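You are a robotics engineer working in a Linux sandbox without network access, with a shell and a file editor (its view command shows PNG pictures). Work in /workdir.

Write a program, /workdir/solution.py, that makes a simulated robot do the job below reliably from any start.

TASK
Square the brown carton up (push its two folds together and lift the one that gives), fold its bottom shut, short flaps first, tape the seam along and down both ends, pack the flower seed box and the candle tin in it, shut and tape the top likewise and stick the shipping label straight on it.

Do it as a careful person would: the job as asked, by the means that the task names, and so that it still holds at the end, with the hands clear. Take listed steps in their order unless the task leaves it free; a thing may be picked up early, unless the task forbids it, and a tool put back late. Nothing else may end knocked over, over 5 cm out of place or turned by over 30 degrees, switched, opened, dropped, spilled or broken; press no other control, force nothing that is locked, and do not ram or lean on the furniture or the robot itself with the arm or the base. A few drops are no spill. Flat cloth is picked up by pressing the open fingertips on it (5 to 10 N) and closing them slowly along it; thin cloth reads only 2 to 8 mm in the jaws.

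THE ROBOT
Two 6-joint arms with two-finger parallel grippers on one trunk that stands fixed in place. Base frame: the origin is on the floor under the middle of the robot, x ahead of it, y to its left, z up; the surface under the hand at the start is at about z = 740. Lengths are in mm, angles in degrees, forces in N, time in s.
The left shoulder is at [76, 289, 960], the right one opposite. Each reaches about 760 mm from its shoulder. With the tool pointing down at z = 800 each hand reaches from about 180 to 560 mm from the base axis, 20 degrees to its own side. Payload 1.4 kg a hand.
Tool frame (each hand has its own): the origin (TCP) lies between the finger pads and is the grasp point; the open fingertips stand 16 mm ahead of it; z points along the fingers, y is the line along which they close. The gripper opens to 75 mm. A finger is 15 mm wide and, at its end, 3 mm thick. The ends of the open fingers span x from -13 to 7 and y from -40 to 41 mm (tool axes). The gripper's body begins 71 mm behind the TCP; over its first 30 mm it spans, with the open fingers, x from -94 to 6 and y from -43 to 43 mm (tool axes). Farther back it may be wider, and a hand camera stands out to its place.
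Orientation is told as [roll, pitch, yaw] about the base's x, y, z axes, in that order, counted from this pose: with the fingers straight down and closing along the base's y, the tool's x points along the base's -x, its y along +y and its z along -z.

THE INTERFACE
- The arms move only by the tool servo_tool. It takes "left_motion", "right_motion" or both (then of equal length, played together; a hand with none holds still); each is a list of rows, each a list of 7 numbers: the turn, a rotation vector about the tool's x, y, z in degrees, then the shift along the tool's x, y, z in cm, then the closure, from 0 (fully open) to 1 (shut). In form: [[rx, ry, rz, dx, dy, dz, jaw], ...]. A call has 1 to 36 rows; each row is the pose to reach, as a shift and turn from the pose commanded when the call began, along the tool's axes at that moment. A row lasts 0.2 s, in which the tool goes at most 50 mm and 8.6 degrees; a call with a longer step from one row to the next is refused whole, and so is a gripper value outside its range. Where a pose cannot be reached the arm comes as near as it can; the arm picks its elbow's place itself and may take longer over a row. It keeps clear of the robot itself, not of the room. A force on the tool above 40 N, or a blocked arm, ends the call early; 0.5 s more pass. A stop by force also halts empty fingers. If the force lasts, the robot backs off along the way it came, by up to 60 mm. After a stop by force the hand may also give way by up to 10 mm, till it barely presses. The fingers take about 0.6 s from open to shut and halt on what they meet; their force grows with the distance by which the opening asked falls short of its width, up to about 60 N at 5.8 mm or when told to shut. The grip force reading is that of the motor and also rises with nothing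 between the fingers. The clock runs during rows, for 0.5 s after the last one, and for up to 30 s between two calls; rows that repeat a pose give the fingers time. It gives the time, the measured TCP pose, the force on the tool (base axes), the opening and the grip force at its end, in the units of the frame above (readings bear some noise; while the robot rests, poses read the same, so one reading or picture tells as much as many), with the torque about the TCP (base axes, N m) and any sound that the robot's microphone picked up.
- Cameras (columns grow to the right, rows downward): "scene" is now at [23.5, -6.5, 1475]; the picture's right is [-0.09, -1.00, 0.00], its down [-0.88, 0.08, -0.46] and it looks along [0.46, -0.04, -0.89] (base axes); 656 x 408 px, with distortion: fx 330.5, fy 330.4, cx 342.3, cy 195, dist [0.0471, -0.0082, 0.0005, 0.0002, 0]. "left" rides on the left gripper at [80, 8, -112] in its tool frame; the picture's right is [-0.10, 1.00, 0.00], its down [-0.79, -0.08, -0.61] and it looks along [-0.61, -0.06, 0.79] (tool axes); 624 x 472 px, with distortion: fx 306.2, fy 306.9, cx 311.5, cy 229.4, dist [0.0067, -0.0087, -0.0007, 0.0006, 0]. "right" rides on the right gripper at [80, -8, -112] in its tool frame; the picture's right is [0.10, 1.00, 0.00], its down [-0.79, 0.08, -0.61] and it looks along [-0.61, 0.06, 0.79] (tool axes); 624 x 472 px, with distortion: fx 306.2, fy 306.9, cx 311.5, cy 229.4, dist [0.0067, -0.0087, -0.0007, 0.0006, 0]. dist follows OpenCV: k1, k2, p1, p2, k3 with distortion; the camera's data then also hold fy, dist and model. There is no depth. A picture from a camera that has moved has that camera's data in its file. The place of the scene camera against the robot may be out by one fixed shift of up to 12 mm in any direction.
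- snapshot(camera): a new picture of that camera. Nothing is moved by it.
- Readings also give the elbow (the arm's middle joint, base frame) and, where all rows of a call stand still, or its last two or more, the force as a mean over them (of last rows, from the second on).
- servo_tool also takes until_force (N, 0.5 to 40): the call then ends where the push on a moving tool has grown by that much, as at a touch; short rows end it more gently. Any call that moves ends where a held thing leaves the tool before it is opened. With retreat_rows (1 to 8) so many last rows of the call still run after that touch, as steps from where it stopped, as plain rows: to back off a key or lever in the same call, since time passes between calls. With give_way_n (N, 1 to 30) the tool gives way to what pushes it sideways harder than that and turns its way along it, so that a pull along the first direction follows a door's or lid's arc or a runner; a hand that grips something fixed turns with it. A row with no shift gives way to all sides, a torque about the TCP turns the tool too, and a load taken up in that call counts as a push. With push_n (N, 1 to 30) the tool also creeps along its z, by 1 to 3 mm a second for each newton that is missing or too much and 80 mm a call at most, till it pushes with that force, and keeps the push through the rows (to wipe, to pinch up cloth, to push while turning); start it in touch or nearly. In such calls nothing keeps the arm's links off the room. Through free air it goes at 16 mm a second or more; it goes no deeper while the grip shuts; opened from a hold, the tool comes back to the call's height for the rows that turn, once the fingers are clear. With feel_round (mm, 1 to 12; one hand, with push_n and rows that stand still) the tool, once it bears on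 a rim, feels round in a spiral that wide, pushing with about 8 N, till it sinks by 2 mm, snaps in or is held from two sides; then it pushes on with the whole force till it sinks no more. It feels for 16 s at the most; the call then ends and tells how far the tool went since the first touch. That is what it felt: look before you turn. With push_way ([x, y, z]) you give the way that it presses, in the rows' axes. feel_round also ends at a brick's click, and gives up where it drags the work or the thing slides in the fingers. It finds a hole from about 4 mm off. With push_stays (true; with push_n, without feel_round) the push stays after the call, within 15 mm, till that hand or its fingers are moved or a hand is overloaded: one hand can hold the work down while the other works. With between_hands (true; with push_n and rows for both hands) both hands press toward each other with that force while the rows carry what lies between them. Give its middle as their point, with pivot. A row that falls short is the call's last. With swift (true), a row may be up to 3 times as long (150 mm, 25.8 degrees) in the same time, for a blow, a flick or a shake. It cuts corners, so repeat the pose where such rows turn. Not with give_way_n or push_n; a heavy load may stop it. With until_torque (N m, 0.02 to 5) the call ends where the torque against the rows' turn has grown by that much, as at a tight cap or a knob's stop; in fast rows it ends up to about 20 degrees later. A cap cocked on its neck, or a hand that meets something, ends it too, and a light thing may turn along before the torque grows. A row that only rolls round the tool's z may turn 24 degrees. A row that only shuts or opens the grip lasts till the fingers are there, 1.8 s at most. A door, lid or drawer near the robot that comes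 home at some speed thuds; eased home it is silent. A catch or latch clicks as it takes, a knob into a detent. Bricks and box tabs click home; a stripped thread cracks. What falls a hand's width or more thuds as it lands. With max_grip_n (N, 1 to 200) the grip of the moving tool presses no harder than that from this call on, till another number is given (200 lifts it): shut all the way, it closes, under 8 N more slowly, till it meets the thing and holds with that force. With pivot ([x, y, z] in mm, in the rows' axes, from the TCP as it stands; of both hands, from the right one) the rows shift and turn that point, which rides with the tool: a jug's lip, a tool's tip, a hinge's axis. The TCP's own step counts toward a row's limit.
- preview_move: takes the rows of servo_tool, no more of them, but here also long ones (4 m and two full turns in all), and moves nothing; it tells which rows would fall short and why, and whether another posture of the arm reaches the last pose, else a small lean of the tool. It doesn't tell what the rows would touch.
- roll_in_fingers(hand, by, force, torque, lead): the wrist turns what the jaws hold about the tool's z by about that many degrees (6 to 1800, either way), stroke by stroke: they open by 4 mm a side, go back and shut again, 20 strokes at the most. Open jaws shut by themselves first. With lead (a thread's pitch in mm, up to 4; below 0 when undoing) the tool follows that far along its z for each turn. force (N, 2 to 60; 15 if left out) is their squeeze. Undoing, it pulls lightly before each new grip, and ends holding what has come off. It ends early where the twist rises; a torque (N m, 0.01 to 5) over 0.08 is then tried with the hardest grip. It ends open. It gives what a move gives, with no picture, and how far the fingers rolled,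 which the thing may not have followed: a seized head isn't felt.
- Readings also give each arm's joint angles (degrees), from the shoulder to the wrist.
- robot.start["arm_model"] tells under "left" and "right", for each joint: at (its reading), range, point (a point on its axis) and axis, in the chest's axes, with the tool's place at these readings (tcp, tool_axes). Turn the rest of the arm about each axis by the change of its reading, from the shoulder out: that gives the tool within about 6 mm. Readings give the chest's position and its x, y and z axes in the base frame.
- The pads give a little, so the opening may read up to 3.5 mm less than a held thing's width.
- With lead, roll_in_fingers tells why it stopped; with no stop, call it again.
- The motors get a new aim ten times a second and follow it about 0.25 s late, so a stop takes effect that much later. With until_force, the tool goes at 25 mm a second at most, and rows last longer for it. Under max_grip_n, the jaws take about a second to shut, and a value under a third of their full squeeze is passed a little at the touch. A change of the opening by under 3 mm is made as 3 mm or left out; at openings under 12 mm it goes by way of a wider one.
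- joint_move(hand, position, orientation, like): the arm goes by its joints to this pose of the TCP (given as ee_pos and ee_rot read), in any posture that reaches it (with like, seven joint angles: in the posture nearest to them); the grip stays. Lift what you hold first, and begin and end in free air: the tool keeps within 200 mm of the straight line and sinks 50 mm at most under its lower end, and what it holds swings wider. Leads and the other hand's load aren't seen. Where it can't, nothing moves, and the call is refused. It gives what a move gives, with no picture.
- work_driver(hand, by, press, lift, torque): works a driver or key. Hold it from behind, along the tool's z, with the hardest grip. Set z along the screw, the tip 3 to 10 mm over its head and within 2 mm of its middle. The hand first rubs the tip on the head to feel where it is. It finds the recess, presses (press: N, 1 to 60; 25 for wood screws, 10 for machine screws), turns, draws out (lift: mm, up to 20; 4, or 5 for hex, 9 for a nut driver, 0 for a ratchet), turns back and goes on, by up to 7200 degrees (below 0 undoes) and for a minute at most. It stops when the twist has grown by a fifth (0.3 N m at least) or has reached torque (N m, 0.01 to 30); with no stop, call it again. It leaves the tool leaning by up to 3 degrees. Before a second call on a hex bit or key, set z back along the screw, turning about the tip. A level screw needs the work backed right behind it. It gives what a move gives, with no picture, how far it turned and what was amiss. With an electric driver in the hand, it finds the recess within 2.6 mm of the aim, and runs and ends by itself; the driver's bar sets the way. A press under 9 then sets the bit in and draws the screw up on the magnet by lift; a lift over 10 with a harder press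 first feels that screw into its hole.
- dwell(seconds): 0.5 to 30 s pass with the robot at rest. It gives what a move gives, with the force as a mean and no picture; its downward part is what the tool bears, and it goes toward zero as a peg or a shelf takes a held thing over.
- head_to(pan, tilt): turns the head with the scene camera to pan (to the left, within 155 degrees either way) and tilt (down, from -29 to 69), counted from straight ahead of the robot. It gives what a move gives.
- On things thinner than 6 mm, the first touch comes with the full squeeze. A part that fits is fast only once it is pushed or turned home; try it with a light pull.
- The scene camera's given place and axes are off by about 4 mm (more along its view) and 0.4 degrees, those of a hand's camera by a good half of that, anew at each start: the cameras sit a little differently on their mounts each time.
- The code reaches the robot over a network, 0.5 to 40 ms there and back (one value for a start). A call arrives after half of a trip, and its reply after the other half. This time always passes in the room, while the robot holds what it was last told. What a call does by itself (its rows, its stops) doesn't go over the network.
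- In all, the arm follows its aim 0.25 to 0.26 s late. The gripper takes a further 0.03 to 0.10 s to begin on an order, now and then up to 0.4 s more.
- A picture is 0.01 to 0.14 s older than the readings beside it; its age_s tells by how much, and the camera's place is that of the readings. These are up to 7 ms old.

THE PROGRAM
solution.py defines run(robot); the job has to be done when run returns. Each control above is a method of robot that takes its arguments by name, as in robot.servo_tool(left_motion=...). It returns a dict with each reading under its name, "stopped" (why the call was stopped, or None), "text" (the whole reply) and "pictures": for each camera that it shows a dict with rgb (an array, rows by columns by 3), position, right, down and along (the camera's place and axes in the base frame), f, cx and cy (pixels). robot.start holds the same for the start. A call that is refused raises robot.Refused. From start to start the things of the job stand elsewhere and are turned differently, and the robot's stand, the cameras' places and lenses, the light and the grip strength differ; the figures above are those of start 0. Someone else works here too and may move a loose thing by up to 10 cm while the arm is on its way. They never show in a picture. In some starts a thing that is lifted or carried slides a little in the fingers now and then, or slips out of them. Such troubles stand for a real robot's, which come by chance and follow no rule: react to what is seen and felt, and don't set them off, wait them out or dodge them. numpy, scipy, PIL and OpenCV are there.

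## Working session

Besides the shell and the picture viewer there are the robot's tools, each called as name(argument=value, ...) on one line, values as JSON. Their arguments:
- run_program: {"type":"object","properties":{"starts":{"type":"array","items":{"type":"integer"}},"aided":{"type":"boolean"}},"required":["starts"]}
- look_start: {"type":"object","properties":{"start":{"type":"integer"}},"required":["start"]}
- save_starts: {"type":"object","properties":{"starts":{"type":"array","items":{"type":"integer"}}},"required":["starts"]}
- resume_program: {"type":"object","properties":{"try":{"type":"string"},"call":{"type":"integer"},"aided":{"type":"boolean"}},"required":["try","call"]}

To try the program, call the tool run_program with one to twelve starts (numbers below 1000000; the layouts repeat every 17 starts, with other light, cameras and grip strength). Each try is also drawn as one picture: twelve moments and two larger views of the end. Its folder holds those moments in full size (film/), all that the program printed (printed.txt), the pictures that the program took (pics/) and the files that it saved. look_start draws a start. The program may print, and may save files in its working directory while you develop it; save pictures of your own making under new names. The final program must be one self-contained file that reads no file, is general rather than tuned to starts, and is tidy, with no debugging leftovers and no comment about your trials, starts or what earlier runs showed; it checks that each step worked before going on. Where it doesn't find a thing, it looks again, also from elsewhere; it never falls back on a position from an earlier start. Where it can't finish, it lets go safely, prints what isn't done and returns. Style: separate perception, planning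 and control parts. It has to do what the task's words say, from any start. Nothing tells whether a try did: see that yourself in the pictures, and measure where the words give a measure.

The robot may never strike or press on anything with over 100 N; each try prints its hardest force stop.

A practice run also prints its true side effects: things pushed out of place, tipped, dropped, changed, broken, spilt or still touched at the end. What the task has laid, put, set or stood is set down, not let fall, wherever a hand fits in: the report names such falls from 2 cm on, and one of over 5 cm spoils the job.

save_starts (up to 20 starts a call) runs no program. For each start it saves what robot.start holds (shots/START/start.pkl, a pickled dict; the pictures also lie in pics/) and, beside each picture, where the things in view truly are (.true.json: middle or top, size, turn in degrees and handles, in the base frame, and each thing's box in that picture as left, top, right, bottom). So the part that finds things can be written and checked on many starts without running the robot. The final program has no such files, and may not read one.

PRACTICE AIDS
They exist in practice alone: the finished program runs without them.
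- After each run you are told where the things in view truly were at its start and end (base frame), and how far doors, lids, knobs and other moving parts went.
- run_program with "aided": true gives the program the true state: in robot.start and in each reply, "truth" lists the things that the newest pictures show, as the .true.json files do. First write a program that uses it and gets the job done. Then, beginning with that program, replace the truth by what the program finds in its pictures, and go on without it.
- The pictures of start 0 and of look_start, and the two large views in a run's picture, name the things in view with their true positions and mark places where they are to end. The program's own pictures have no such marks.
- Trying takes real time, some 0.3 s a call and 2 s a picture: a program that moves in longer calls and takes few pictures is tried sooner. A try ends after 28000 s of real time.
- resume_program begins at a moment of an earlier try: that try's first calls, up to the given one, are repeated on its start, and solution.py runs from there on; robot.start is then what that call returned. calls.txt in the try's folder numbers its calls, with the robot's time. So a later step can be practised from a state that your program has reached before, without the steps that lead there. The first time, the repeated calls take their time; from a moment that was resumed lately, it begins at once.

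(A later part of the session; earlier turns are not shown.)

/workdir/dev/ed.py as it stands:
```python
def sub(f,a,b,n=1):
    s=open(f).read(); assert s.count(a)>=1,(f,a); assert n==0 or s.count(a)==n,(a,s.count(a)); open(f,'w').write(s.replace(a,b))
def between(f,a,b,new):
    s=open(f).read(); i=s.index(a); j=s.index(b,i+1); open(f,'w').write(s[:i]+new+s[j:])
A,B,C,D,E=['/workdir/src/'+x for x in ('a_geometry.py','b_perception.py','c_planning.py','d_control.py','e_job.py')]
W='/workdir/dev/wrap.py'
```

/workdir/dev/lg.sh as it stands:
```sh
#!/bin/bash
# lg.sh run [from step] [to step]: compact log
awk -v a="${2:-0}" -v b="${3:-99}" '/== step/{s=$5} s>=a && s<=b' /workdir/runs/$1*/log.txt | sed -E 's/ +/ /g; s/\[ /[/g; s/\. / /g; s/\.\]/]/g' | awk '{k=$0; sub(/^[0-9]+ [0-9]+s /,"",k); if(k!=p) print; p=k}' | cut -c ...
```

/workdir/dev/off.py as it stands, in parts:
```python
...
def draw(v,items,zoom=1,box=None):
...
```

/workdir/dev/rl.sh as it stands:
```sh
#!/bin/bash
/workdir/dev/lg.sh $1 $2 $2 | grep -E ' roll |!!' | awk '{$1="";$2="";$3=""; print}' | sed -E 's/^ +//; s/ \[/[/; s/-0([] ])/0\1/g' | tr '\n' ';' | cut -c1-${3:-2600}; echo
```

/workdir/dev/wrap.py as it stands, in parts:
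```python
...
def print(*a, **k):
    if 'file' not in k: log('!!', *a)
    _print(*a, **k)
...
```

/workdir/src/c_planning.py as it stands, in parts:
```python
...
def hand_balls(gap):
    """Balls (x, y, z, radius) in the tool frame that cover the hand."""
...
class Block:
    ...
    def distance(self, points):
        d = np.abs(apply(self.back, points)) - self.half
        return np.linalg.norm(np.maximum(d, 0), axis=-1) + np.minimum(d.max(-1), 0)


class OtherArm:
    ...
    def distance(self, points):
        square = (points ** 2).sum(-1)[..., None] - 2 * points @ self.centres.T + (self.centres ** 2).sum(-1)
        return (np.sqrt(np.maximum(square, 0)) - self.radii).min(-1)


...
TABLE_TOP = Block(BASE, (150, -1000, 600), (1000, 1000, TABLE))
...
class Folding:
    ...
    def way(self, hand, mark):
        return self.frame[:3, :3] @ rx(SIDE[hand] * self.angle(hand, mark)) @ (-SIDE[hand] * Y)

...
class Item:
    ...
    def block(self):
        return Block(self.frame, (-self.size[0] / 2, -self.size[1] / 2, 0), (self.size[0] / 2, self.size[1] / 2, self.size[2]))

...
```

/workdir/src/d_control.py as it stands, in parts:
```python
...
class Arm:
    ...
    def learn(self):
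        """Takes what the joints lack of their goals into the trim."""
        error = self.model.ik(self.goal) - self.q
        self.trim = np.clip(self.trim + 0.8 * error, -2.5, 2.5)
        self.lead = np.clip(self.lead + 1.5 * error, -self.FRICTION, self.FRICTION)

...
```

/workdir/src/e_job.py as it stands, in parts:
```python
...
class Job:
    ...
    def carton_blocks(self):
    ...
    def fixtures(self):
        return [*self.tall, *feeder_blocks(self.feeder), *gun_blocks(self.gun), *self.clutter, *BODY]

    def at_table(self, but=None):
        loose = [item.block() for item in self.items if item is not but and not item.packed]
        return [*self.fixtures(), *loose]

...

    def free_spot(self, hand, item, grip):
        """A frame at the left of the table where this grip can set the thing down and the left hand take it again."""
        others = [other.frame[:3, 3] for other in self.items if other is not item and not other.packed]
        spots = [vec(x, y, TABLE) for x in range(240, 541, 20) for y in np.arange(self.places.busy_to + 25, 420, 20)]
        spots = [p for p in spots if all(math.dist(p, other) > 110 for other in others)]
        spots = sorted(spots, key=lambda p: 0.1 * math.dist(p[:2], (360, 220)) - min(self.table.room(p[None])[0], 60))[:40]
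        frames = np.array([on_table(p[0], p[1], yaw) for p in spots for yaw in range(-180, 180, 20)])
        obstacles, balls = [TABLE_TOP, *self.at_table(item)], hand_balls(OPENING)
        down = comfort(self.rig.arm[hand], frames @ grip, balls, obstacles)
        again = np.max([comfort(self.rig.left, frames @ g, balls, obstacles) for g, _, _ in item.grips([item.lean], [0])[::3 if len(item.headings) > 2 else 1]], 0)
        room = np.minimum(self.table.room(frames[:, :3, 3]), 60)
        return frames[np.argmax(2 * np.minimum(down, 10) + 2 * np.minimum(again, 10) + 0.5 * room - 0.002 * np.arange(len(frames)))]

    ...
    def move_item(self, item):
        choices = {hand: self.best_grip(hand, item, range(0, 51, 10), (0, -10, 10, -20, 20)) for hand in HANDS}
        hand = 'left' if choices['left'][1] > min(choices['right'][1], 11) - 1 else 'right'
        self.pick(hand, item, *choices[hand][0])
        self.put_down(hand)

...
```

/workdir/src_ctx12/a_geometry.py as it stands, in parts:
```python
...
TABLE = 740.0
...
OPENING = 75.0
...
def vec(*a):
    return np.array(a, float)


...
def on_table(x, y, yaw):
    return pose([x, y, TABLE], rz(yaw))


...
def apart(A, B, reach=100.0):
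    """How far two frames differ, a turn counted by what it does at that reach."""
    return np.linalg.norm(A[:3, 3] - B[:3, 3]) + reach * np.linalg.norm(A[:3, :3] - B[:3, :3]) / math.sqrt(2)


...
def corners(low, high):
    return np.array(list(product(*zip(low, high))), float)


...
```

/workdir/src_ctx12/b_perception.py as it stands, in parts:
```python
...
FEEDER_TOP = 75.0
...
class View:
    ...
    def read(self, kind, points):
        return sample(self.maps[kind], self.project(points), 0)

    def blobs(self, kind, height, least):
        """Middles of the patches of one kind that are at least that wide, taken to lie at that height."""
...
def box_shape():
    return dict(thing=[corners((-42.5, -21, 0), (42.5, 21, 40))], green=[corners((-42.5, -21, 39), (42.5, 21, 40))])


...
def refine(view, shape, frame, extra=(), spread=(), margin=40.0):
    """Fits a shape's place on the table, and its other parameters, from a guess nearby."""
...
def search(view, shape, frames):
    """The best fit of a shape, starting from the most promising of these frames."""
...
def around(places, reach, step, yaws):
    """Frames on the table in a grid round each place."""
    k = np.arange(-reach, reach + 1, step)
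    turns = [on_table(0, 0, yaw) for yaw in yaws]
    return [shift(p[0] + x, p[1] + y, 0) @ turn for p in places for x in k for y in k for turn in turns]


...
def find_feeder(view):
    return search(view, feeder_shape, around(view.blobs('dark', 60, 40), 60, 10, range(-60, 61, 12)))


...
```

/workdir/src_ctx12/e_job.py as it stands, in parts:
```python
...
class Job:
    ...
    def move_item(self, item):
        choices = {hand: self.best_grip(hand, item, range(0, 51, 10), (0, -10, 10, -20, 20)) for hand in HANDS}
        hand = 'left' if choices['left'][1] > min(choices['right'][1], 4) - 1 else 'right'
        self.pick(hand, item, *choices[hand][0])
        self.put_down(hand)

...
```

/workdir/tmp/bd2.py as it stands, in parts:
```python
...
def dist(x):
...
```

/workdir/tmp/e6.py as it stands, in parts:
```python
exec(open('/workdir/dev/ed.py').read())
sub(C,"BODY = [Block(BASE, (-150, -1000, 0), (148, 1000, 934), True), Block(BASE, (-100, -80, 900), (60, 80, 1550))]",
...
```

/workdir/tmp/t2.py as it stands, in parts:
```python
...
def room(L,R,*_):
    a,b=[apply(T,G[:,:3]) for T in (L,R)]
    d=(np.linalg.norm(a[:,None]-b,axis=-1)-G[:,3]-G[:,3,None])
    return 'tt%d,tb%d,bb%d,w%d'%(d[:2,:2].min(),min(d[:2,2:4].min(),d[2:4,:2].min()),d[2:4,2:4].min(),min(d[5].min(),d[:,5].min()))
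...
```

```bash
cd /workdir && cat src/c_planning.py
```

```text
# ======================================================================================== planning

FINGER = ((16, -4, 3), (0, -20, 7), (-18, -40, 13), (-35, -60, 19), (-55, -80, 26), (-72, -90, 28))
NOTHING = np.zeros((0, 4))
SHUT_TOP = {False: LONG_TIP + CLOSED_END, True: 2 * CLOSED_END + 1}


def hand_balls(gap):
    """Balls (x, y, z, radius) in the tool frame that cover the hand."""
    balls = []
    for (z, back, thick), side in product(FINGER, (-1, 1)):
        balls += [(x, side * (gap + thick) / 2, z - 1, 1) for x in np.linspace(back, 6, 2 - back // 35)[1:-1]]
        balls += [(x, side * (gap / 2 + t), z - 1, 1) for x in (back, 6) for t in (0, thick)]
    balls += [(x, y, z, 2) for x in (-92, -44, 4) for y in (-41, 0, 41) for z in (-74, -92)]
    balls += [(-44, 0, z, 33) for z in (-110, -140)]
    balls += [(x, 0, -115, 10) for x in (5, 25, 45, 65)] + [(88, y, -116, 17) for y in (-6, 6)]
    return np.array(balls, float)


def arm_balls(model, q, balls):
    """Centres and radii of the balls that cover a tool and, last, its arm, for joint angles (..., 6)."""
    T, joints = model.chain(q)
    tool = np.einsum('...ij,nj->...ni', T[..., :3, :3], balls[:, :3]) + T[..., None, :3, 3]
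    weights, radii = [], []
    for link, shares, radius in ((0, (0.4, 0.7, 1), 55), (1, (0.25, 0.5, 0.75, 1), 45), (2, (0.5, 1), 42)):
        weights += [np.eye(4)[link] * (1 - s) + np.eye(4)[link + 1] * s for s in shares]
        radii += [radius] * len(shares)
    return np.concatenate([tool, np.array(weights) @ joints], -2), np.r_[balls[:, 3], radii]


def arm_solids(model, q, gap, carried, own):
    """Convex solids that cover what a camera sees of an arm; own tells that it is this hand's camera."""
    T, joints = model.chain(q)
    solids = [np.array([(x, side * (gap / 2 + t), z + 2) for z, back, thick in FINGER for x in (back - 2, 9) for t in (-2, thick + 2)])
              for side in (-1, 1)]
    solids.append(corners((-97, -max(46, gap / 2 + 31), -95), (9, max(46, gap / 2 + 31), -68)))
    if own:
        return [apply(T, solid) for solid in solids]
    solids += [corners((-80, -36, -170), (-8, 36, -92)), corners((0, -24, -134), (106, 24, -98))]
    solids += [corners(ball[:3] - ball[3], ball[:3] + ball[3]) for ball in carried]
    cube = corners((-42,) * 3, (42,) * 3)
    return [apply(T, solid) for solid in solids] + [np.vstack([a + cube, b + cube]) for a, b in zip(joints, joints[1:])]


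class Block:
    """A box-shaped obstacle between two corners given in its frame."""

    def __init__(self, frame, low, high):
        self.back = inv(frame @ shift(*(vec(*low) + vec(*high)) / 2))
        self.half = np.abs(vec(*high) - vec(*low)) / 2

    def distance(self, points):
        d = np.abs(apply(self.back, points)) - self.half
        return np.linalg.norm(np.maximum(d, 0), axis=-1) + np.minimum(d.max(-1), 0)


class OtherArm:
    """An arm as an obstacle for the other one."""

    def __init__(self, model, q, gap, carried):
        balls = [(x, side * (gap / 2 + y), z, r) for side in (-1, 1)
                 for x, y, z, r in ((-3, 2, 4, 14), (-15, 5, -25, 25), (-55, 8, -62, 36), (-15, 8, -65, 32))]
        balls += [(-44, 0, -105, 45), (-44, 0, -140, 36), (20, 0, -115, 14), (50, 0, -115, 14), (88, 0, -116, 25), *carried]
        self.centres, self.radii = arm_balls(model, q, np.array(balls, float))

    def distance(self, points):
        square = (points ** 2).sum(-1)[..., None] - 2 * points @ self.centres.T + (self.centres ** 2).sum(-1)
        return (np.sqrt(np.maximum(square, 0)) - self.radii).min(-1)


STAND, MAST = BODY = [Block(BASE, (-300, -428, 0), (158, 428, 856)), Block(BASE, (-100, -60, 850), (20, 60, 1550))]
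TABLE_TOP = Block(BASE, (150, -1000, 600), (1000, 1000, TABLE))
LOW_THINGS = Block(BASE, (150, -1000, 600), (1000, 1000, TABLE + 85))


def poster_blocks(frame):
    """The leaning poster and the parcels at the back of the table."""
    return [Block(frame @ pose((0, 0, 0), ry(28)), (0, -220, 0), (300, 220, 320)),
            Block(BASE, (frame[0, 3] + 120, -1000, 0), (1200, 1000, TABLE + 200))]


def wall_block(edge):
    """The wall that may stand beyond the table's left edge."""
    return Block(BASE, (-500, edge + 60, 0), (1500, edge + 500, 2000))


def feeder_blocks(frame):
    return [Block(frame, (-33, -60, 0), (85, 60, FEEDER_TOP)), Block(frame, (-57, -38, FEEDER_TOP - 3), (0, 38, FEEDER_TOP + 1))]


def roll_blocks(frame):
    return [Block(frame @ spin(turn), (-53, -15, 0), (53, 15, 55)) for turn in range(0, 180, 30)]


def gun_blocks(frame):
    return [Block(frame, (-153, -27, 0), (-25, -6, 42)), Block(frame, (70, -63, 0), (153, 0, 56)), *roll_blocks(frame @ shift(39, 8, 0))]


def carton_block(frame, height):
    return Block(frame, (-115, -80, 0), (115, 80, height))


def self_room(model, q):
    """How far the hand is from where the robot stops it, short of its stand and of its own upper arm."""
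    guarded = np.array([(0, 30, 0, 22), (0, -30, 0, 22), (-33, 15, -68, 59), (-33, -15, -68, 59), (85, 0, -114, 20), (-44, 0, -150, 49)])
    centres = arm_balls(model, q, guarded)[0][..., :len(guarded), :]
    joints, shares = model.chain(q)[1], np.linspace(0, 1, 7)[:, None]
    upper = joints[..., :1, :] * (1 - shares) + joints[..., 1:2, :] * shares
    from_arm = np.linalg.norm(centres[..., None, :] - upper[..., None, :, :], axis=-1).min(-1) - 45
    from_foot = np.linalg.norm(np.maximum(centres - model.foot, (-np.inf, -np.inf, 0)), axis=-1) - 54
    return (np.min([STAND.distance(centres), from_arm, from_foot], 0) - guarded[:, 3]).min(-1)


def clearances(arm, q, balls, obstacles):
    """Distance of an arm from the robot itself and from each obstacle (last axis), for joint angles (..., 6)."""
    centres, radii = arm_balls(arm.model, q, balls)
    return np.stack([self_room(arm.told, q - arm.offset) - 12, *[(o.distance(centres) - radii).min(-1) for o in obstacles]], -1)


def comfort(arm, poses, balls, obstacles):
    """How well an arm takes poses (..., 4, 4): the least of its joints' margin in degrees and its clearance in mm."""
    q = arm.model.ik(poses)
    unstretched = (q[..., 2] - 15) / 3
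    return np.min([arm.model.margin(q - arm.offset), unstretched, clearances(arm, q, balls, obstacles).min(-1)], 0)


def best_of(arm, options, costs, gap, obstacles, enough=10.0):
    """Index and comfort of the best among lists of poses; a cost weighs like a degree or mm of comfort."""
    ease = comfort(arm, np.array(options), hand_balls(gap), obstacles).min(-1)
    best = int(np.argmax(np.minimum(ease, enough) + 2 * np.minimum(ease, 2) - np.asarray(costs, float)))
    return best, ease[best]


def find_route(arm, q0, q1, balls, obstacles, margin):
    """Joint angles of a free way from q0 to q1 and by how much it misses the margin; a cross-entropy search."""
    model = arm.model
    ends = np.minimum(clearances(arm, np.array([q0, q1]), balls, obstacles) - 1, margin)
    places = model.fk(np.array([q0, q1]))[:, :3, 3]
    knots = vec(0, 0.12, 0.37, 0.63, 0.88, 1)
    spread = np.array([np.interp(np.linspace(0, 1, 33), knots, w) for w in np.eye(6)]).T
    straight = q0 + knots[:, None] * (q1 - q0)
    low, high = model.lo + arm.offset + 4, model.hi + arm.offset - 4

    def judge(ways):
        q = spread @ ways
        away = np.linalg.norm(model.fk(q)[..., None, :3, 3] - places, axis=-1)
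        need = np.minimum((ends + 0.25 * away[..., None]).min(-2), margin)
        short = np.maximum(need - clearances(arm, q, balls, obstacles), 0).max(-1)
        return short.max(-1), np.sqrt((np.diff(ways, axis=-2) ** 2).sum((-1, -2))) + 4 * short.sum(-1) + 10 * short.max(-1)

    best, (miss, _) = straight, judge(straight)
    random = np.random.default_rng(0)
    for width in (12, 25, 40):
        mean, sigma = straight[1:-1], np.full((4, 6), float(width))
        for turn in range(12):
            if miss < 2 and (turn == 0 or turn > 4):
                break
            noise = 0.7 * random.normal(size=(30, 4, 6)) + 0.7 * random.normal(size=(30, 1, 6))
            ways = np.repeat(straight[None], 30, 0)
            ways[:, 1:-1] = np.clip(mean + sigma * noise, low, high)
            ways[0] = best
            misses, costs = judge(ways)
            order = np.argsort(costs)[:6]
            best, miss = ways[order[0]], misses[order[0]]
            mean, sigma = ways[order, 1:-1].mean(0), 0.5 * sigma + 0.5 * ways[order, 1:-1].std(0)
    return best, miss


def rows_along(model, way, step, turn):
    """Tool poses, one a row, along a way given by joint angles."""
    fine = np.concatenate([np.linspace(a, b, 20, endpoint=False) for a, b in zip(way, way[1:])] + [way[-1:]])
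    T = model.fk(fine)
    turned = np.degrees(np.linalg.norm(np.diff(T[:, :3, :3], axis=0), axis=(1, 2)) / math.sqrt(2))
    effort = np.maximum(np.linalg.norm(np.diff(T[:, :3, 3], axis=0), axis=1) / step, turned / turn)
    effort = np.r_[0, np.cumsum(np.maximum(effort, np.abs(np.diff(fine, axis=0)).max(1) / (1.3 * turn)) + 1e-6)]
    shares = np.linspace(0, 1, math.ceil(1.15 * effort[-1]) + 2)[1:]
    marks = effort[-1] * (shares - 0.08 * np.sin(2 * math.pi * shares))
    return list(model.fk(np.column_stack([np.interp(marks, effort, column) for column in fine.T])))


# Poses of the hands for each piece of work, in the frame of the thing that is worked on.

PARK = dict(left=pose((215, 300, 1000), from_rpy((0, -5, 0))), right=pose((200, -520, 990), from_rpy((0, -5, -50))))
CAMERA, SIGHT = vec(80, 0, -112), unit((-0.3, 0, 0.95))


def dipped(heading, pitch, roll=0.0):
    """Tool axes that point along a heading and down by pitch, the camera on the lower side."""
    return rz(heading) @ ry(pitch) @ aim(X, -Z) @ rz(roll)


def fingertip(frame, point, R):
    """The pose that puts the tip of the shut fingers at a point of a frame."""
    return frame @ pose(np.asarray(point, float) - R @ vec(1.5, 0, 15), R)


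def pad(frame, point, R, y):
    """The pose that puts the end of the finger pad that stands at y in the tool at a point of a frame."""
    return frame @ pose(np.asarray(point, float) - R @ vec(1.5, y, 15.5), R)


def heading_from(arm, point):
    return math.degrees(math.atan2(point[1] - arm.model.foot[1], point[0] - arm.model.foot[0]))


def viewing_poses(arm, target, obstacles, count, distances=(250, 400)):
    """Poses, as different as can be, from which a hand's camera looks at a point without the arm being stretched."""
    random = np.random.default_rng(count)
    heading = heading_from(arm, target)
    poses = []
    for turn, pitch, roll, distance in random.uniform((-60, 45, -80, distances[0]), (60, 88, 80, distances[1]), (600, 4)):
        R = dipped(heading + turn, pitch, roll)
        poses.append(pose(target - distance * R @ SIGHT - R @ CAMERA, R))
    poses = np.array(poses)
    q = arm.model.ik(poses)
    ease = np.minimum(arm.model.margin(q), clearances(arm, q, hand_balls(OPENING), obstacles).min(-1) / 4)
    ease = np.minimum(ease, q[:, 2] - 50)
    good = np.argsort(-ease)[:max(3 * count, int((ease > 9).sum()))]
    marks = q[good] * (1.5, 1, 1, 0.5, 1, 0.5)
    chosen = [0]
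    while len(chosen) < count:
        chosen.append(int(np.linalg.norm(marks[:, None] - marks[chosen], axis=-1).min(1).argmax()))
    return list(poses[good[sorted(chosen, key=lambda i: marks[i, 0])]])


def drag_pose(arm, flat, spot, height, pitch):
    point = apply(flat, (*spot, height))
    return fingertip(BASE, point, dipped(heading_from(arm, point), pitch))


def plan_drag(arms, start, goal, obstacles):
    """The spot and the pitch of each fingertip on the flat carton; the right one alone if the left does not reach it."""
    def touch(hand, spot):
        pitches = (65, 58, 50)
        options = [[drag_pose(arms[hand], frame, spot, z, pitch) for frame in (start, goal) for z in (8, 60)] for pitch in pitches]
        best, ease = best_of(arms[hand], options, (0, 1, 3), 0, obstacles, 8)
        return min(ease, 8), (spot, pitches[best])

    pairs = [(touch('left', (75 - u, -v)), touch('right', (75 + u, v))) for u, v in ((125, 0), (145, 50), (160, 100))]
    (reach, left), (_, right) = max(pairs, key=lambda pair: sum(ease + 0.15 * pitch for ease, (_, pitch) in pair))
    if reach < 4 and apart(start, goal, 0) > 120:
        return dict(right=touch('right', (75, 0))[1])
    return dict(left=left, right=right)


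def stop_pose(flat, u, z, style):
    """The left fingertip as a stop at the fold that stays down."""
    tilt, heading, v = style
    s, c = sincos(tilt)
    return fingertip(flat, (u, v, z), rz(heading) @ aim((s, 0, -c), -Y))


def lift_pose(flat, u, z, tilt=45.0):
    """The right fingertips at the fold that lifts."""
    s, c = sincos(tilt)
    return fingertip(flat, (u, 0, z), aim(rz(-15) @ (-s, 0, -c), rz(-5) @ -Y))


def arc_pose(flat, angle, radius, out=5.0):
    """The right fingertips on the rising wall; past the upright they stand steeper."""
    s, c = sincos(angle)
    return lift_pose(flat, 110 + radius * c + out * s, CARD + radius * s - out * c, min(45, 72 - 0.3 * angle))


def flap_ready(frame, height, lift, depth=96.0):
    """The right hand before the upper flap of a carton whose open end faces the robot."""
    return frame @ pose((-51 - depth, 0, height + lift), ry(24) @ aim(X, -Y))


class Tipping:
    """Tips a carton whose open end faces the robot onto its far end, by the upper flap."""

    def __init__(self, frame, goal, far, height):
        self.frame, self.far, self.height = frame, far, height
        self.end = goal @ shift(-far - height / 2, 0, 0)

    def at(self, share):
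        frame = blend(self.frame, self.end, share)
        hinge = apply(frame @ pose((self.far, 0, 0), ry(90 * share)), (-51 - self.far, 0, self.height))
        R = frame[:3, :3] @ ry(24 + 61 * share)
        return pose(hinge - 51 * R @ X + np.interp(share, (0, 0.3, 0.6), (0, 2, 22)) * Z, R @ aim(X, -Y))


class Folding:
    """Two facing flaps and a finger's pad at each; the frame's y runs across their hinges.

    A hand's role is to push its flap over, to back the carton at the foot of its flap, or to hold its flap down.
    """

    def __init__(self, carton, short, upright, leans=(0, 0)):
        self.short, self.leans, self.roles = short, dict(zip(HANDS, leans)), dict.fromkeys(HANDS, 'push')
        self.frame = facing(carton @ spin(90 if short else 0), 0)
        self.half = 110.0 if short else 75.0
        self.hinge = (CLOSED_END if upright else LONG_TIP) + (SHORT_HINGE if short else LONG_HINGE)
        self.marks = (0, 20, 35, 50, 65, *((90, 115, 140, 158) if short else (88,)))

    def angle(self, hand, mark):
        """A flap that leans to begin with keeps ahead of the mark."""
        return mark + np.interp(mark, (0, self.marks[-1]), (self.leans[hand], 0))

    def touch(self, hand, mark):
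        """The flap's angle, the pad's distance from the hinge, the hand's outward lean and pitch, and the jaws' opening."""
        if self.roles[hand] == 'back':
            return self.leans[hand] + 2 * min(mark, 0), 25, 12, 58, 42
        if self.roles[hand] == 'hold':
            return 89, 43, 33, 71, 10
        angle = self.angle(hand, mark)
        lean = np.interp(angle, (0, 80, 110, 150), (12, 28, 25, 3))
        if self.short:
            return angle, np.interp(angle, (35, 75), (54, 48)), lean, 70, np.interp(angle, (90, 125), (42, 10))
        return angle, np.interp(angle, (35, 80), (58, 45)), lean, 58, np.interp(angle, (68, 105), (42, 10))

    def gap(self, hand, mark):
        return self.touch(hand, mark)[-1]

    def at(self, hand, mark):
        side, (angle, radius, lean, pitch, gap) = SIDE[hand], self.touch(hand, mark)
        s, c = sincos(angle)
        across = self.half - radius * s + 4 * c - np.interp(angle, (90, 150), (0, 3))
        return pad(self.frame, (-8, side * across, self.hinge + radius * c + 4 * s), rx(-side * lean) @ dipped(0, pitch), side * gap / 2)

    def way(self, hand, mark):
        return self.frame[:3, :3] @ rx(SIDE[hand] * self.angle(hand, mark)) @ (-SIDE[hand] * Y)

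    def balanced(self, pushes):
        """Adds the push with which a hand that backs or holds keeps the carton in place."""
        against = -sum(pushes.values()) @ self.frame[:3, 1] * self.frame[:3, 1]
        helping = dict(back=0.85 * against, hold=0.75 * against - 12 * Z)
        return {hand: pushes[hand] if hand in pushes else helping[role] for hand, role in self.roles.items()}

    def ready(self, hand):
        return shift(0, 0, 35) @ self.at(hand, -15)

    def key_poses(self, hand):
        return [self.ready(hand)] + [self.at(hand, mark) for mark in np.linspace(-12, self.marks[-1], 6)]


def flap_grips(upright, leans):
    """Grips from above on the standing long flaps, in the carton's frame."""
    hinge = (CLOSED_END if upright else LONG_TIP) + LONG_HINGE
    return [pose((0, side * SHORT / 2, hinge), rx(side * lean)) @ pose((0, 0, 56), dipped(heading, pitch))
            for (side, lean), heading, pitch in product(zip((1, -1), leans), (0, 180), (60, 70, 80, 90)) if lean <= STANDING]


STANDING = 20.0
OFF_FLAP = np.array([pose((0, 0, -38), rx(a) @ ry(b)) @ shift(0, 0, -16) for a, b in ((0, 0), (14, 0), (-14, 0), (0, 20), (0, -20))])


def pads(carton, x, z, tilt, out=0.0):
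    """A pad of each hand on a long wall; the other fingers pass before the near end."""
    pitch = ry(np.interp(tilt, (35, 80), (42, 82)))
    return {hand: pad(carton, (x, side * (78.3 + out), z), pitch @ rz(-side * 42) @ aim(X, -Z), side * OPENING / 2)
            for hand, side in SIDE.items()}


TUMBLE = ((-88, 115, 35), (-88, 140, 38), (-88, 180, 48), (-88, 220, 62), (-80, 245, 75), (-20, 235, 80), (25, 210, 80), (25, 197, 80))

GUN_GRIP = pose((-52, -16.5, 22), dipped(0, 55))
HANDLE_GRIPS = np.array([pose((x, -16.5, 24 + abs(roll) / 6), rx(roll) @ dipped(heading, pitch)) for roll in (0, 10, -10, 22, -22)
                         for x, heading, pitch in [*product((-60, -95, -130), (0,), (55, 70, 40, 85)), (-115, 180, 70), (-115, 180, 85)]])
GUN_BALLS = np.array([(x, -16.5, 29, 18) for x in (-140, -115, -90)] + [(105, -30, 29, 32), (141, -51, 15, 16), (141, -51, 43, 16)]
                     + [(39 + 30 * sincos(a)[0], 8 + 30 * sincos(a)[1], 29, 34) for a in range(0, 360, 60)], float)


def carried_balls(grip, balls):
    """Balls given in a thing's frame, in the frame of the tool that holds it with this grip."""
    return np.c_[apply(inv(grip), balls[:, :3]), balls[:, 3]]


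GUN_IN_HAND = np.vstack([hand_balls(21), carried_balls(GUN_GRIP, GUN_BALLS)])


def gun_pose(carton, grip, x, z, slope, y=0.0):
    """The gun upright in the plane of the seam, its roller at (x, y, z) and its handle sloping up toward the robot."""
    R = ry(slope) @ rx(90)
    return carton @ pose(vec(x, y, z) - R @ ROLLER, R) @ grip


def slid_grip(grip, aside):
    """The grip that explains a roller which is that far to the side, by a small shift and a turn in the fingers."""
    slide = np.clip(aside / 2, -6, 6)
    turn = pose((0, 0, 0), ry(-math.degrees((aside - slide) / (ROLLER[0] - grip[0, 3]))))
    return inv(shift(*grip[:3, 3] + slide * Z) @ turn @ shift(*-grip[:3, 3])) @ grip


def straddle_pose(carton, hold, x, y, z):
    """The open left hand with a fingertip on each long flap; a hold is a place on the seam, a heading and a pitch."""
    return fingertip(carton, (hold[0] + x, y, z), dipped(*hold[1:]))


def plan_slide(arms, start, goal, top, obstacles):
    """The hand that best slides the carton from one frame to another, and its pose on the carton's top."""
    plans = []
    for hand, heading, pitch in product(HANDS, (20, 35), (65, 56, 47)):
        hold = straddle_pose(BASE, (0, -SIDE[hand] * heading, pitch), 0, 0, top + 2)
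        poses = np.array([shift(0, 0, z) @ frame @ hold for frame in (start, goal) for z in (0, 75)])
        plans.append((min(comfort(arms[hand], poses, hand_balls(OPENING), obstacles).min(), 20) + 0.1 * (pitch - heading), hand, hold))
    return max(plans, key=lambda plan: plan[0])[1:]


FIRST_HOLD, SECOND_HOLD = (-32, -35, 46), (58, -65, 40)
FAR_SLOPE, NEAR_SLOPE = 70.0, 44.0


def top_slope(x):
    return np.interp(x, (-76, -56, 56, 112), (NEAR_SLOPE + 3, NEAR_SLOPE + 5, FAR_SLOPE - 4, FAR_SLOPE))


def taping_key_poses(carton, upright):
    top = SHUT_TOP[upright]
    right = [(142, -50, FAR_SLOPE), (127, 16, FAR_SLOPE), (56, 9, top_slope(56)), (-56, 9, top_slope(-56)), (-133, 16, NEAR_SLOPE),
             (-133, -17, NEAR_SLOPE), (-123, -60, NEAR_SLOPE), (-140, -55, NEAR_SLOPE + 8)]
    return dict(right=[gun_pose(carton, GUN_GRIP, x, top + z, slope) for x, z, slope in right],
                left=[straddle_pose(carton, hold, 0, 0, top + z) for hold, z in ((FIRST_HOLD, 70), (FIRST_HOLD, 0), (SECOND_HOLD, 0))])


def reach_in(frame, u, v, z, lean, roll):
    """A hand from above that closes along the frame's y; it leans toward -x, and then toward -y."""
    return frame @ pose((u, v, z), rx(roll) @ ry(-lean) @ aim(-Z, -X))


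class Item:
    """A thing to be packed: how it is found and held, and its way into the carton."""

    def __init__(self, name, shape, find, size, headings, force, off_middle, way):
        self.name, self.shape, self.find, self.size = name, shape, find, size
        self.headings, self.force, self.off_middle, self.way = headings, force, off_middle, way
        self.lean = way[-1][3]
        self.frame, self.packed = None, False

    def block(self):
        return Block(self.frame, (-self.size[0] / 2, -self.size[1] / 2, 0), (self.size[0] / 2, self.size[1] / 2, self.size[2]))

    def grips(self, leans, rolls):
        """Grips in the thing's frame, with their lean and roll."""
        return [(reach_in(spin(heading), self.off_middle, 0, 32, lean, roll), lean, roll)
                for heading, lean, roll in product(self.headings, leans, rolls)]

    def balls(self):
        reach = (self.size[0] - self.size[1]) / 2
        return np.array([(x, 0, 21, self.size[1] / 2 + 6) for x in (-reach, 0, reach)])


def make_items():
    """Both go side by side into the carton's middle, where the short flaps can be bent down past them."""
    box = [(14, 15, 240, 28, 4), (14, 18, 170, 16, 8), (14, 24, 125, 10, 12), (16, 33, 85, 8, 18), (17, 42, 43, 8, 19)]
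    tin = [(14, -5, 240, 26, 0), (14, -10, 170, 16, -1), (15, -15, 120, 11, -4), (17, -18, 85, 9, -6), (17, -18, 39, 8, -6)]
    return [Item('flower seed box', box_shape, find_box, (85, 42, 40), (0, 180), 12, 19, box),
            Item('candle tin', tin_shape, find_tin, (55, 55, 42), range(0, 360, 15), 15, 0, tin)]


def above(grip):
    """The pose from which a grip is made; the hand's camera sees the whole thing from there."""
    return grip @ shift(0, 0, -78 / math.sqrt(-grip[2, 2]))


LABEL_STYLES = list(product((1, -1), (0, 12, -12, 24, -24)))
PEEL = ((-5, 10), (-15, 20), (-30, 40), (-45, 70), (-50, 130))


def label_pose(frame, x, z, pitch, style):
    """A hand that closes up and down, at a point of a frame under the label's near edge."""
    camera_side, swing = style
    return frame @ pose((x, 0, z), ry(pitch) @ rz(swing) @ aim(X, camera_side * Y))


def label_spot(carton, hand):
    """Where the label's middle is to be: on this hand's half of the carton's top."""
    return facing(carton, 0) @ shift(0, 25 * SIDE[hand], SHUT_TOP[True])


def dab_poses(arm, label, obstacles):
    """A fingertip on each of the points at which the label is pressed down."""
    points = ((35, 0), (10, 0), (-15, 0), (-42, 22), (-42, -22), (45, -22), (45, 22))
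    options = np.array([[fingertip(label, (*p, 0), dipped(-70 * SIDE[arm.name], pitch)) for p in points] for pitch in (62, 55, 48)])
    return options[best_of(arm, shift(0, 0, 40) @ options, (0, 1, 2), 0, obstacles)[0]]


def plan_label(arms, feeder, carton, obstacles):
    """The comfort, the hand and its style with which the label is best taken and laid."""
    edge, plans = feeder @ shift(-57, 0, FEEDER_TOP), []
    for hand, arm in arms.items():
        over = label_spot(carton, hand) @ shift(-49, 0, 0)
        taking = np.array([[label_pose(edge, *p, style) for p in ((-33, 75, 45), (-24, 7, 30), (0, 5, 27), (*PEEL[-1], 30))] for style in LABEL_STYLES])
        laying = np.array([[label_pose(over, x, z, 30, style) for x, z in ((0, 95), (0, 17), (-35, 17))] for style in LABEL_STYLES])
        ease = np.minimum(comfort(arm, taking, hand_balls(26), [*obstacles, *BODY, carton_block(carton, SHUT_TOP[True])]).min(1),
                          comfort(arm, laying, hand_balls(0), [*obstacles, MAST, carton_block(carton, SHUT_TOP[True] - 6)]).min(1))
        plans += [(min(e, 12) - 0.1 * abs(style[1]) + SIDE[hand], hand, style) for e, style in zip(ease, LABEL_STYLES)]
    return max(plans)


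def choose_place(arms, table, obstacles, preferred, nearer, yaws, footprint, key_poses):
    """The place on the table where the carton has room and both arms reach what is to be done there."""
    steps = np.array(list(product(range(-nearer, 61, 10), range(-80, 81, 10), yaws)), float)
    frames = np.array([on_table(*(preferred + step)) for step in steps])
    points = np.einsum('fij,nj->fni', frames[:, :3, :3], footprint) + frames[:, None, :3, 3]
    edge = table.from_edge(points)
    inland = np.where(table.room(points) < edge - 6, table.room(points), 99)
    worth = 2 * np.minimum(inland - 22, 0).min(1) + 40 * (np.mean(edge > 0, 1) - 1) - np.linalg.norm(steps * (0.05, 0.04, 0.1), axis=1)
    for hand, poses, balls in key_poses:
        ease = comfort(arms[hand], frames[:, None] @ np.array(poses), balls, obstacles).min(1)
        worth += np.minimum(ease, 8) + 3 * np.minimum(ease, 3)
    return frames[worth.argmax()]


def patch(low, high):
    """Points on the table that fill a rectangle."""
    xs, ys = (np.linspace(a, b, int((b - a) / 25) + 2) for a, b in zip(low, high))
    return np.array([(x, y, 0) for x in xs for y in ys])


class Places:
    """Where the carton is to be for each piece of work."""

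    def __init__(self, arms, table, obstacles, items):
        def choose(preferred, yaws, footprint, *key_poses, nearer=60):
            return choose_place(arms, table, obstacles, vec(*preferred), nearer, yaws, footprint, key_poses)

        def folding(yaw, short, upright):
            fold = Folding(spin(yaw), short, upright)
            return [(hand, [spin(-yaw) @ T for T in fold.key_poses(hand)], hand_balls(30)) for hand in HANDS]

        def taping(upright):
            poses = taping_key_poses(BASE, upright)
            return [('left', poses['left'], hand_balls(OPENING)), ('right', poses['right'], GUN_IN_HAND)]

        carton = patch((-115, -80), (115, 80))
        lifting = [lift_pose(BASE, 280, 0), arc_pose(BASE, 90, 143), arc_pose(BASE, 137, 143)]
        self.flat = choose((405, -115, -90), range(-20, 21, 5), np.vstack([patch((-112, -127), (262, 127)), patch((-150, -20), (295, 20))]),
                           ('right', lifting, hand_balls(7)), ('left', [stop_pose(BASE, -150, 3, (40, 15, -10))], hand_balls(0)), nearer=10)
        self.bottom_across = choose((400, -125, -90), (0,), carton, *folding(-90, True, False))
        self.bottom_along = choose((410, -130, 0), (0,), carton, *folding(0, False, False), *taping(False),
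                                   *[(hand, [pads(BASE, *p)[hand] for p in TUMBLE], hand_balls(OPENING)) for hand in HANDS])
        self.top_across = choose((385, -70, -90), (-8, 0, 8), carton, *folding(-90, True, True),
                                 ('left', [reach_in(BASE, *p) for item in items for p in item.way], hand_balls(50)))
        self.top_along = choose((420, -110, 0), range(0, 21, 4), carton, *folding(0, False, True), *taping(True))
        self.busy_to = max(self.flat[1, 3] + 250, self.top_across[1, 3] + 185)
```

```bash
cd /workdir && cat > tmp/t.py <<'E'
exec(open('/workdir/dev/off.py').read())
cases=pickle.load(open('tmp/cases.pkl','rb'))
B=corners((-42.5, -21, 0), (42.5, 21, 40)); top=corners((-42.5, -21, 39), (42.5, 21, 40))
ends=lambda z:[corners((x,-21,z),(x+.1,21,40)) for x in (-42.5,42.4)]
V=[dict(thing=[B],green=[top]),dict(thing=[B],green=[top]+ends(0)),dict(green=[top]+ends(0)),dict(thing=[B],green=[top]+ends(20)),dict(thing=[B],green=[B]),dict(green=[B])]
res=[]; ims=[]
for run,step,(name,t),v in cases:
    if name[-3:]!='box': continue
    T=on_table(*t); m=v.maps
    rs=[refine(v,lambda:s,T) for s in V]; e=[apart(r.frame,T,0) for r in rs]
    if min(e)<17:
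        res.append(e)
        if max(e[:2])>7: print(run,step,name,np.round(e),[round(r.quality,2) for r in rs]); ims.append(cv2.resize(np.vstack([draw(v,[(V[0],T)]),np.dstack([np.uint8(127+127*m['green'])]*3)]),None,fx=.4,fy=.4))
print(len(res),np.mean(res,0),np.max(res,0))
cv2.imwrite('tmp/a.png',np.hstack(ims[::2][:5])[...,::-1])
E
python3 tmp/t.py
```

```text
087_start48 3 flower seed box [9. 3. 3. 3. 3. 3.] [np.float64(0.77), np.float64(0.88), np.float64(0.86), np.float64(0.88), np.float64(0.88), np.float64(0.86)]
087_start48 3 flower seed box [10.  3.  3.  3.  3.  3.] [np.float64(0.76), np.float64(0.89), np.float64(0.86), np.float64(0.88), np.float64(0.89), np.float64(0.86)]
087_start48 3 flower seed box [8. 1. 5. 2. 1. 5.] [np.float64(0.69), np.float64(0.7), np.float64(0.84), np.float64(0.7), np.float64(0.7), np.float64(0.84)]
087_start48 3 flower seed box [12.  3.  2.  5.  3.  2.] [np.float64(0.68), np.float64(0.72), np.float64(0.84), np.float64(0.7), np.float64(0.72), np.float64(0.84)]
087_start48 12 flower seed box [ 5. 11. 12.  9. 11. 12.] [np.float64(0.74), np.float64(0.74), np.float64(0.71), np.float64(0.76), np.float64(0.74), np.float64(0.71)]
087_start48 12 flower seed box [ 5. 12. 12.  9. 12. 13.] [np.float64(0.75), np.float64(0.73), np.float64(0.74), np.float64(0.75), np.float64(0.73), np.float64(0.73)]
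35 [3.8 3.4 3.6 3.4 3.4 3.7] [12.4 11.6 12.   9.2 11.6 12.8]
```

View /workdir/tmp/a.png

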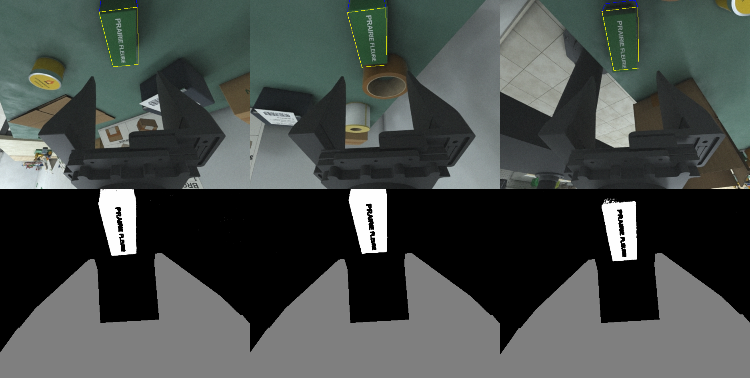

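```bash
cd /workdir && cat > tmp/e.py <<'E'
exec(open('/workdir/dev/ed.py').read())
sub(D,"0.8 * error, -2.5, 2.5)","0.8 * error, -5, 5)")
sub(E,"min(choices['right'][1], 11) - 1","min(choices['right'][1], 4) - 1")
between(E,"    def free_spot(","        frames = np.array([on_table(p[0], p[1], yaw)",'''    def free_spot(self, hand, item, grip):
        """A frame where this grip can set the thing down and the left hand take it again; for that hand, out of the way."""
        taken = [*self.carton_blocks(), *(other.block() for other in self.items if other is not item and not other.packed)]
        least, liked = (self.places.busy_to + 25, (360, 220)) if hand == 'left' else (-40, (380, 60))
        spots = [vec(x, y, TABLE) for x in range(240, 541, 20) for y in np.arange(least, 420, 20)]
        spots = [p for p in spots if min(block.distance(p) for block in taken) > 75]
        spots = sorted(spots, key=lambda p: 0.1 * math.dist(p[:2], liked) - min(self.table.room(p[None])[0], 60))[:40]
''')
sub(E,"obstacles, balls = [TABLE_TOP, *self.at_table(item)], hand_balls(OPENING)","obstacles, balls = [TABLE_TOP, *self.fixtures(), *taken], hand_balls(OPENING)")
sub(B,'''    return dict(thing=[corners((-42.5, -21, 0), (42.5, 21, 40))], green=[corners((-42.5, -21, 39), (42.5, 21, 40))])''',
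'''    """Its ends look green or not, as the light falls on them."""
    ends = [corners((x, -21, 20), (x, 21, 40)) for x in (-42.5, 42.5)]
    return dict(thing=[corners((-42.5, -21, 0), (42.5, 21, 40))], green=[corners((-42.5, -21, 39), (42.5, 21, 40)), *ends])''')
sub(B,'''    return search(view, feeder_shape, around(view.blobs('dark', 60, 40), 60, 10, range(-60, 61, 12)))''',
'''    yaws = range(-60, 61, 12)
    return search(view, feeder_shape, around(view.blobs('dark', 60, 40), 60, 10, yaws) + around(view.blobs('pale', FEEDER_TOP, 40), 20, 10, yaws))''')
E
python3 tmp/e.py; grep -n "find_feeder" src/*.py; dev/rl.sh 093_start60 16 | head -30; sed -n 1,60p dev/wrap.py
```

```text
src/b_perception.py:324:def find_feeder(view):
src/e_job.py:316:        self.feeder = self.find('shipping label', find_feeder).frame
src/e_job.py:821:        self.feeder = self.find('shipping label', find_feeder).frame
trouble: the shipping label is not to be seen;end[1285, 1278.6];



# ---- dev wrapper
import pickle, os, time, traceback
np.set_printoptions(precision=1, suppress=True, linewidth=200)
LOG = open('log.txt', 'w')
def log(*a):
    print(f'{CLOCK[0]} {CLOCK[1]:.0f}s', *a, file=LOG, flush=True)
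CLOCK = [0, 0.0]
TRUTH = {}
class Proxy:
    def __init__(s, robot): s._r = robot; s.start = robot.start; s.Refused = robot.Refused
    def __getattr__(s, n):
        f = getattr(s._r, n)
        def call(**k):
            r = f(**k); CLOCK[0] += 1
            if 'time_s' in r: CLOCK[1] = r['time_s']
            if n == 'preview_move' and 'fall short' in r['text']: log('SHORT', r['text'][:170])
            if r.get('stopped'): log('STOP', r['stopped'][:150])
            if r.get('heard') and r['heard'] not in ('rip', 'snap'): log('HEARD', r['heard'])
            if n == 'snapshot':
                TRUTH.update({t['name']: t for t in r.get('truth') or []}); s.last = r
                if k['camera'] == 'scene' and r.get('truth'): log('   pic', brief(r['truth']))
            if n == 'servo_tool':
                s.forces = {h: np.array(r[h + '_force']) for h in HANDS}
                for h in HANDS:
                    if np.linalg.norm(s.forces[h]) > 28: log('FORCE', h, ints(s.forces[h]), 'at', ints(r[h + '_ee_pos']), 'q', ints(r[h + '_joint angles']))
            return r
        return call
def brief(truth):
    out = {}
    for t in truth:
        n = t['name']
        if 'now' in t:
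            k = ''.join(x[0] for x in n.split()[2:4]).upper().replace('W', 'w'); v = t['now']
            if k == 'Bw': v = 180 - v
            if k[1] == 'w': k = 'w'
            if abs(v) > 1.5: out[k] = f'{k}={v:.0f}'
        elif n == 'brown carton': out['~'] = f"c{[int(x) for x in t['centre']]} y{t['yaw']:.0f} t{t['tilt']}"
    return ' '.join(out[k] for k in sorted(out))
def true_of(name):
    t = TRUTH.get(name)
    return vec(*t['centre'][:2], t['yaw']) if t else None
def traced(cls, name, show):
    f = getattr(cls, name)
    def g(self, *a, **k):
        r = f(self, *a, **k); m = show(self, r, *a, **k)
        if m is not None: log(name, *m)
        return r
    setattr(cls, name, g)
traced(Job, 'find', lambda j, r, name, *a, **k: (name, place_of(r.frame), np.round(r.extra), f'q{r.quality:.2f}', *(['true', true_of(name)] if name in TRUTH else [])))
traced(Job, 'approach', lambda j, r, hand, name, *a: (hand, name, place_of(r)))
traced(Job, 'observe', lambda j, r, *a: (r,) if len(a) > 1 else None)
traced(Rig, 'held_up', lambda g, r, hand, by: (ints(g.arm[hand].lag),))
traced(Rig, 'grip', lambda g, r, hand, f: (hand, r))
traced(Rig, 'insist', lambda g, r, ways, *a, **k: [f'{g.arm[h].push @ w:.0f}N {g.arm[h].lag @ w:.0f}/{ints(g.arm[h].lag)}' for h, w in ways.items()])
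traced(Calibration, 'extended', lambda _, r, *a: (lambda c: (c.places[-1] - true_of('brown carton') if TRUTH else c.places[-1], ''.join(n[0] for n in r[1]), 'L', c.x[:6], c.x[6:9], round(c.x[15], 1), 'R', c.x[16:22], c.x[22:25], round(c.x[31], 1), round(c.x[38], 3)))(r[0]))
traced(Job, 'plan_places', lambda j, r: ([place_of(getattr(j.places, k)).round().astype(int).tolist() for k in ('flat', 'bottom_across', 'bottom_along', 'top_across', 'top_along')],))
traced(Job, 'best_grip', lambda j, r, hand, item, *a: (hand, item.name, round(r[1], 1)))
traced(Taping, 'roll', lambda t, r, x, z, *a, **k: (round(x), z, (t.roller() - [0, 0, t.top]).round(), ''.join(w[0] for w in r)))
```

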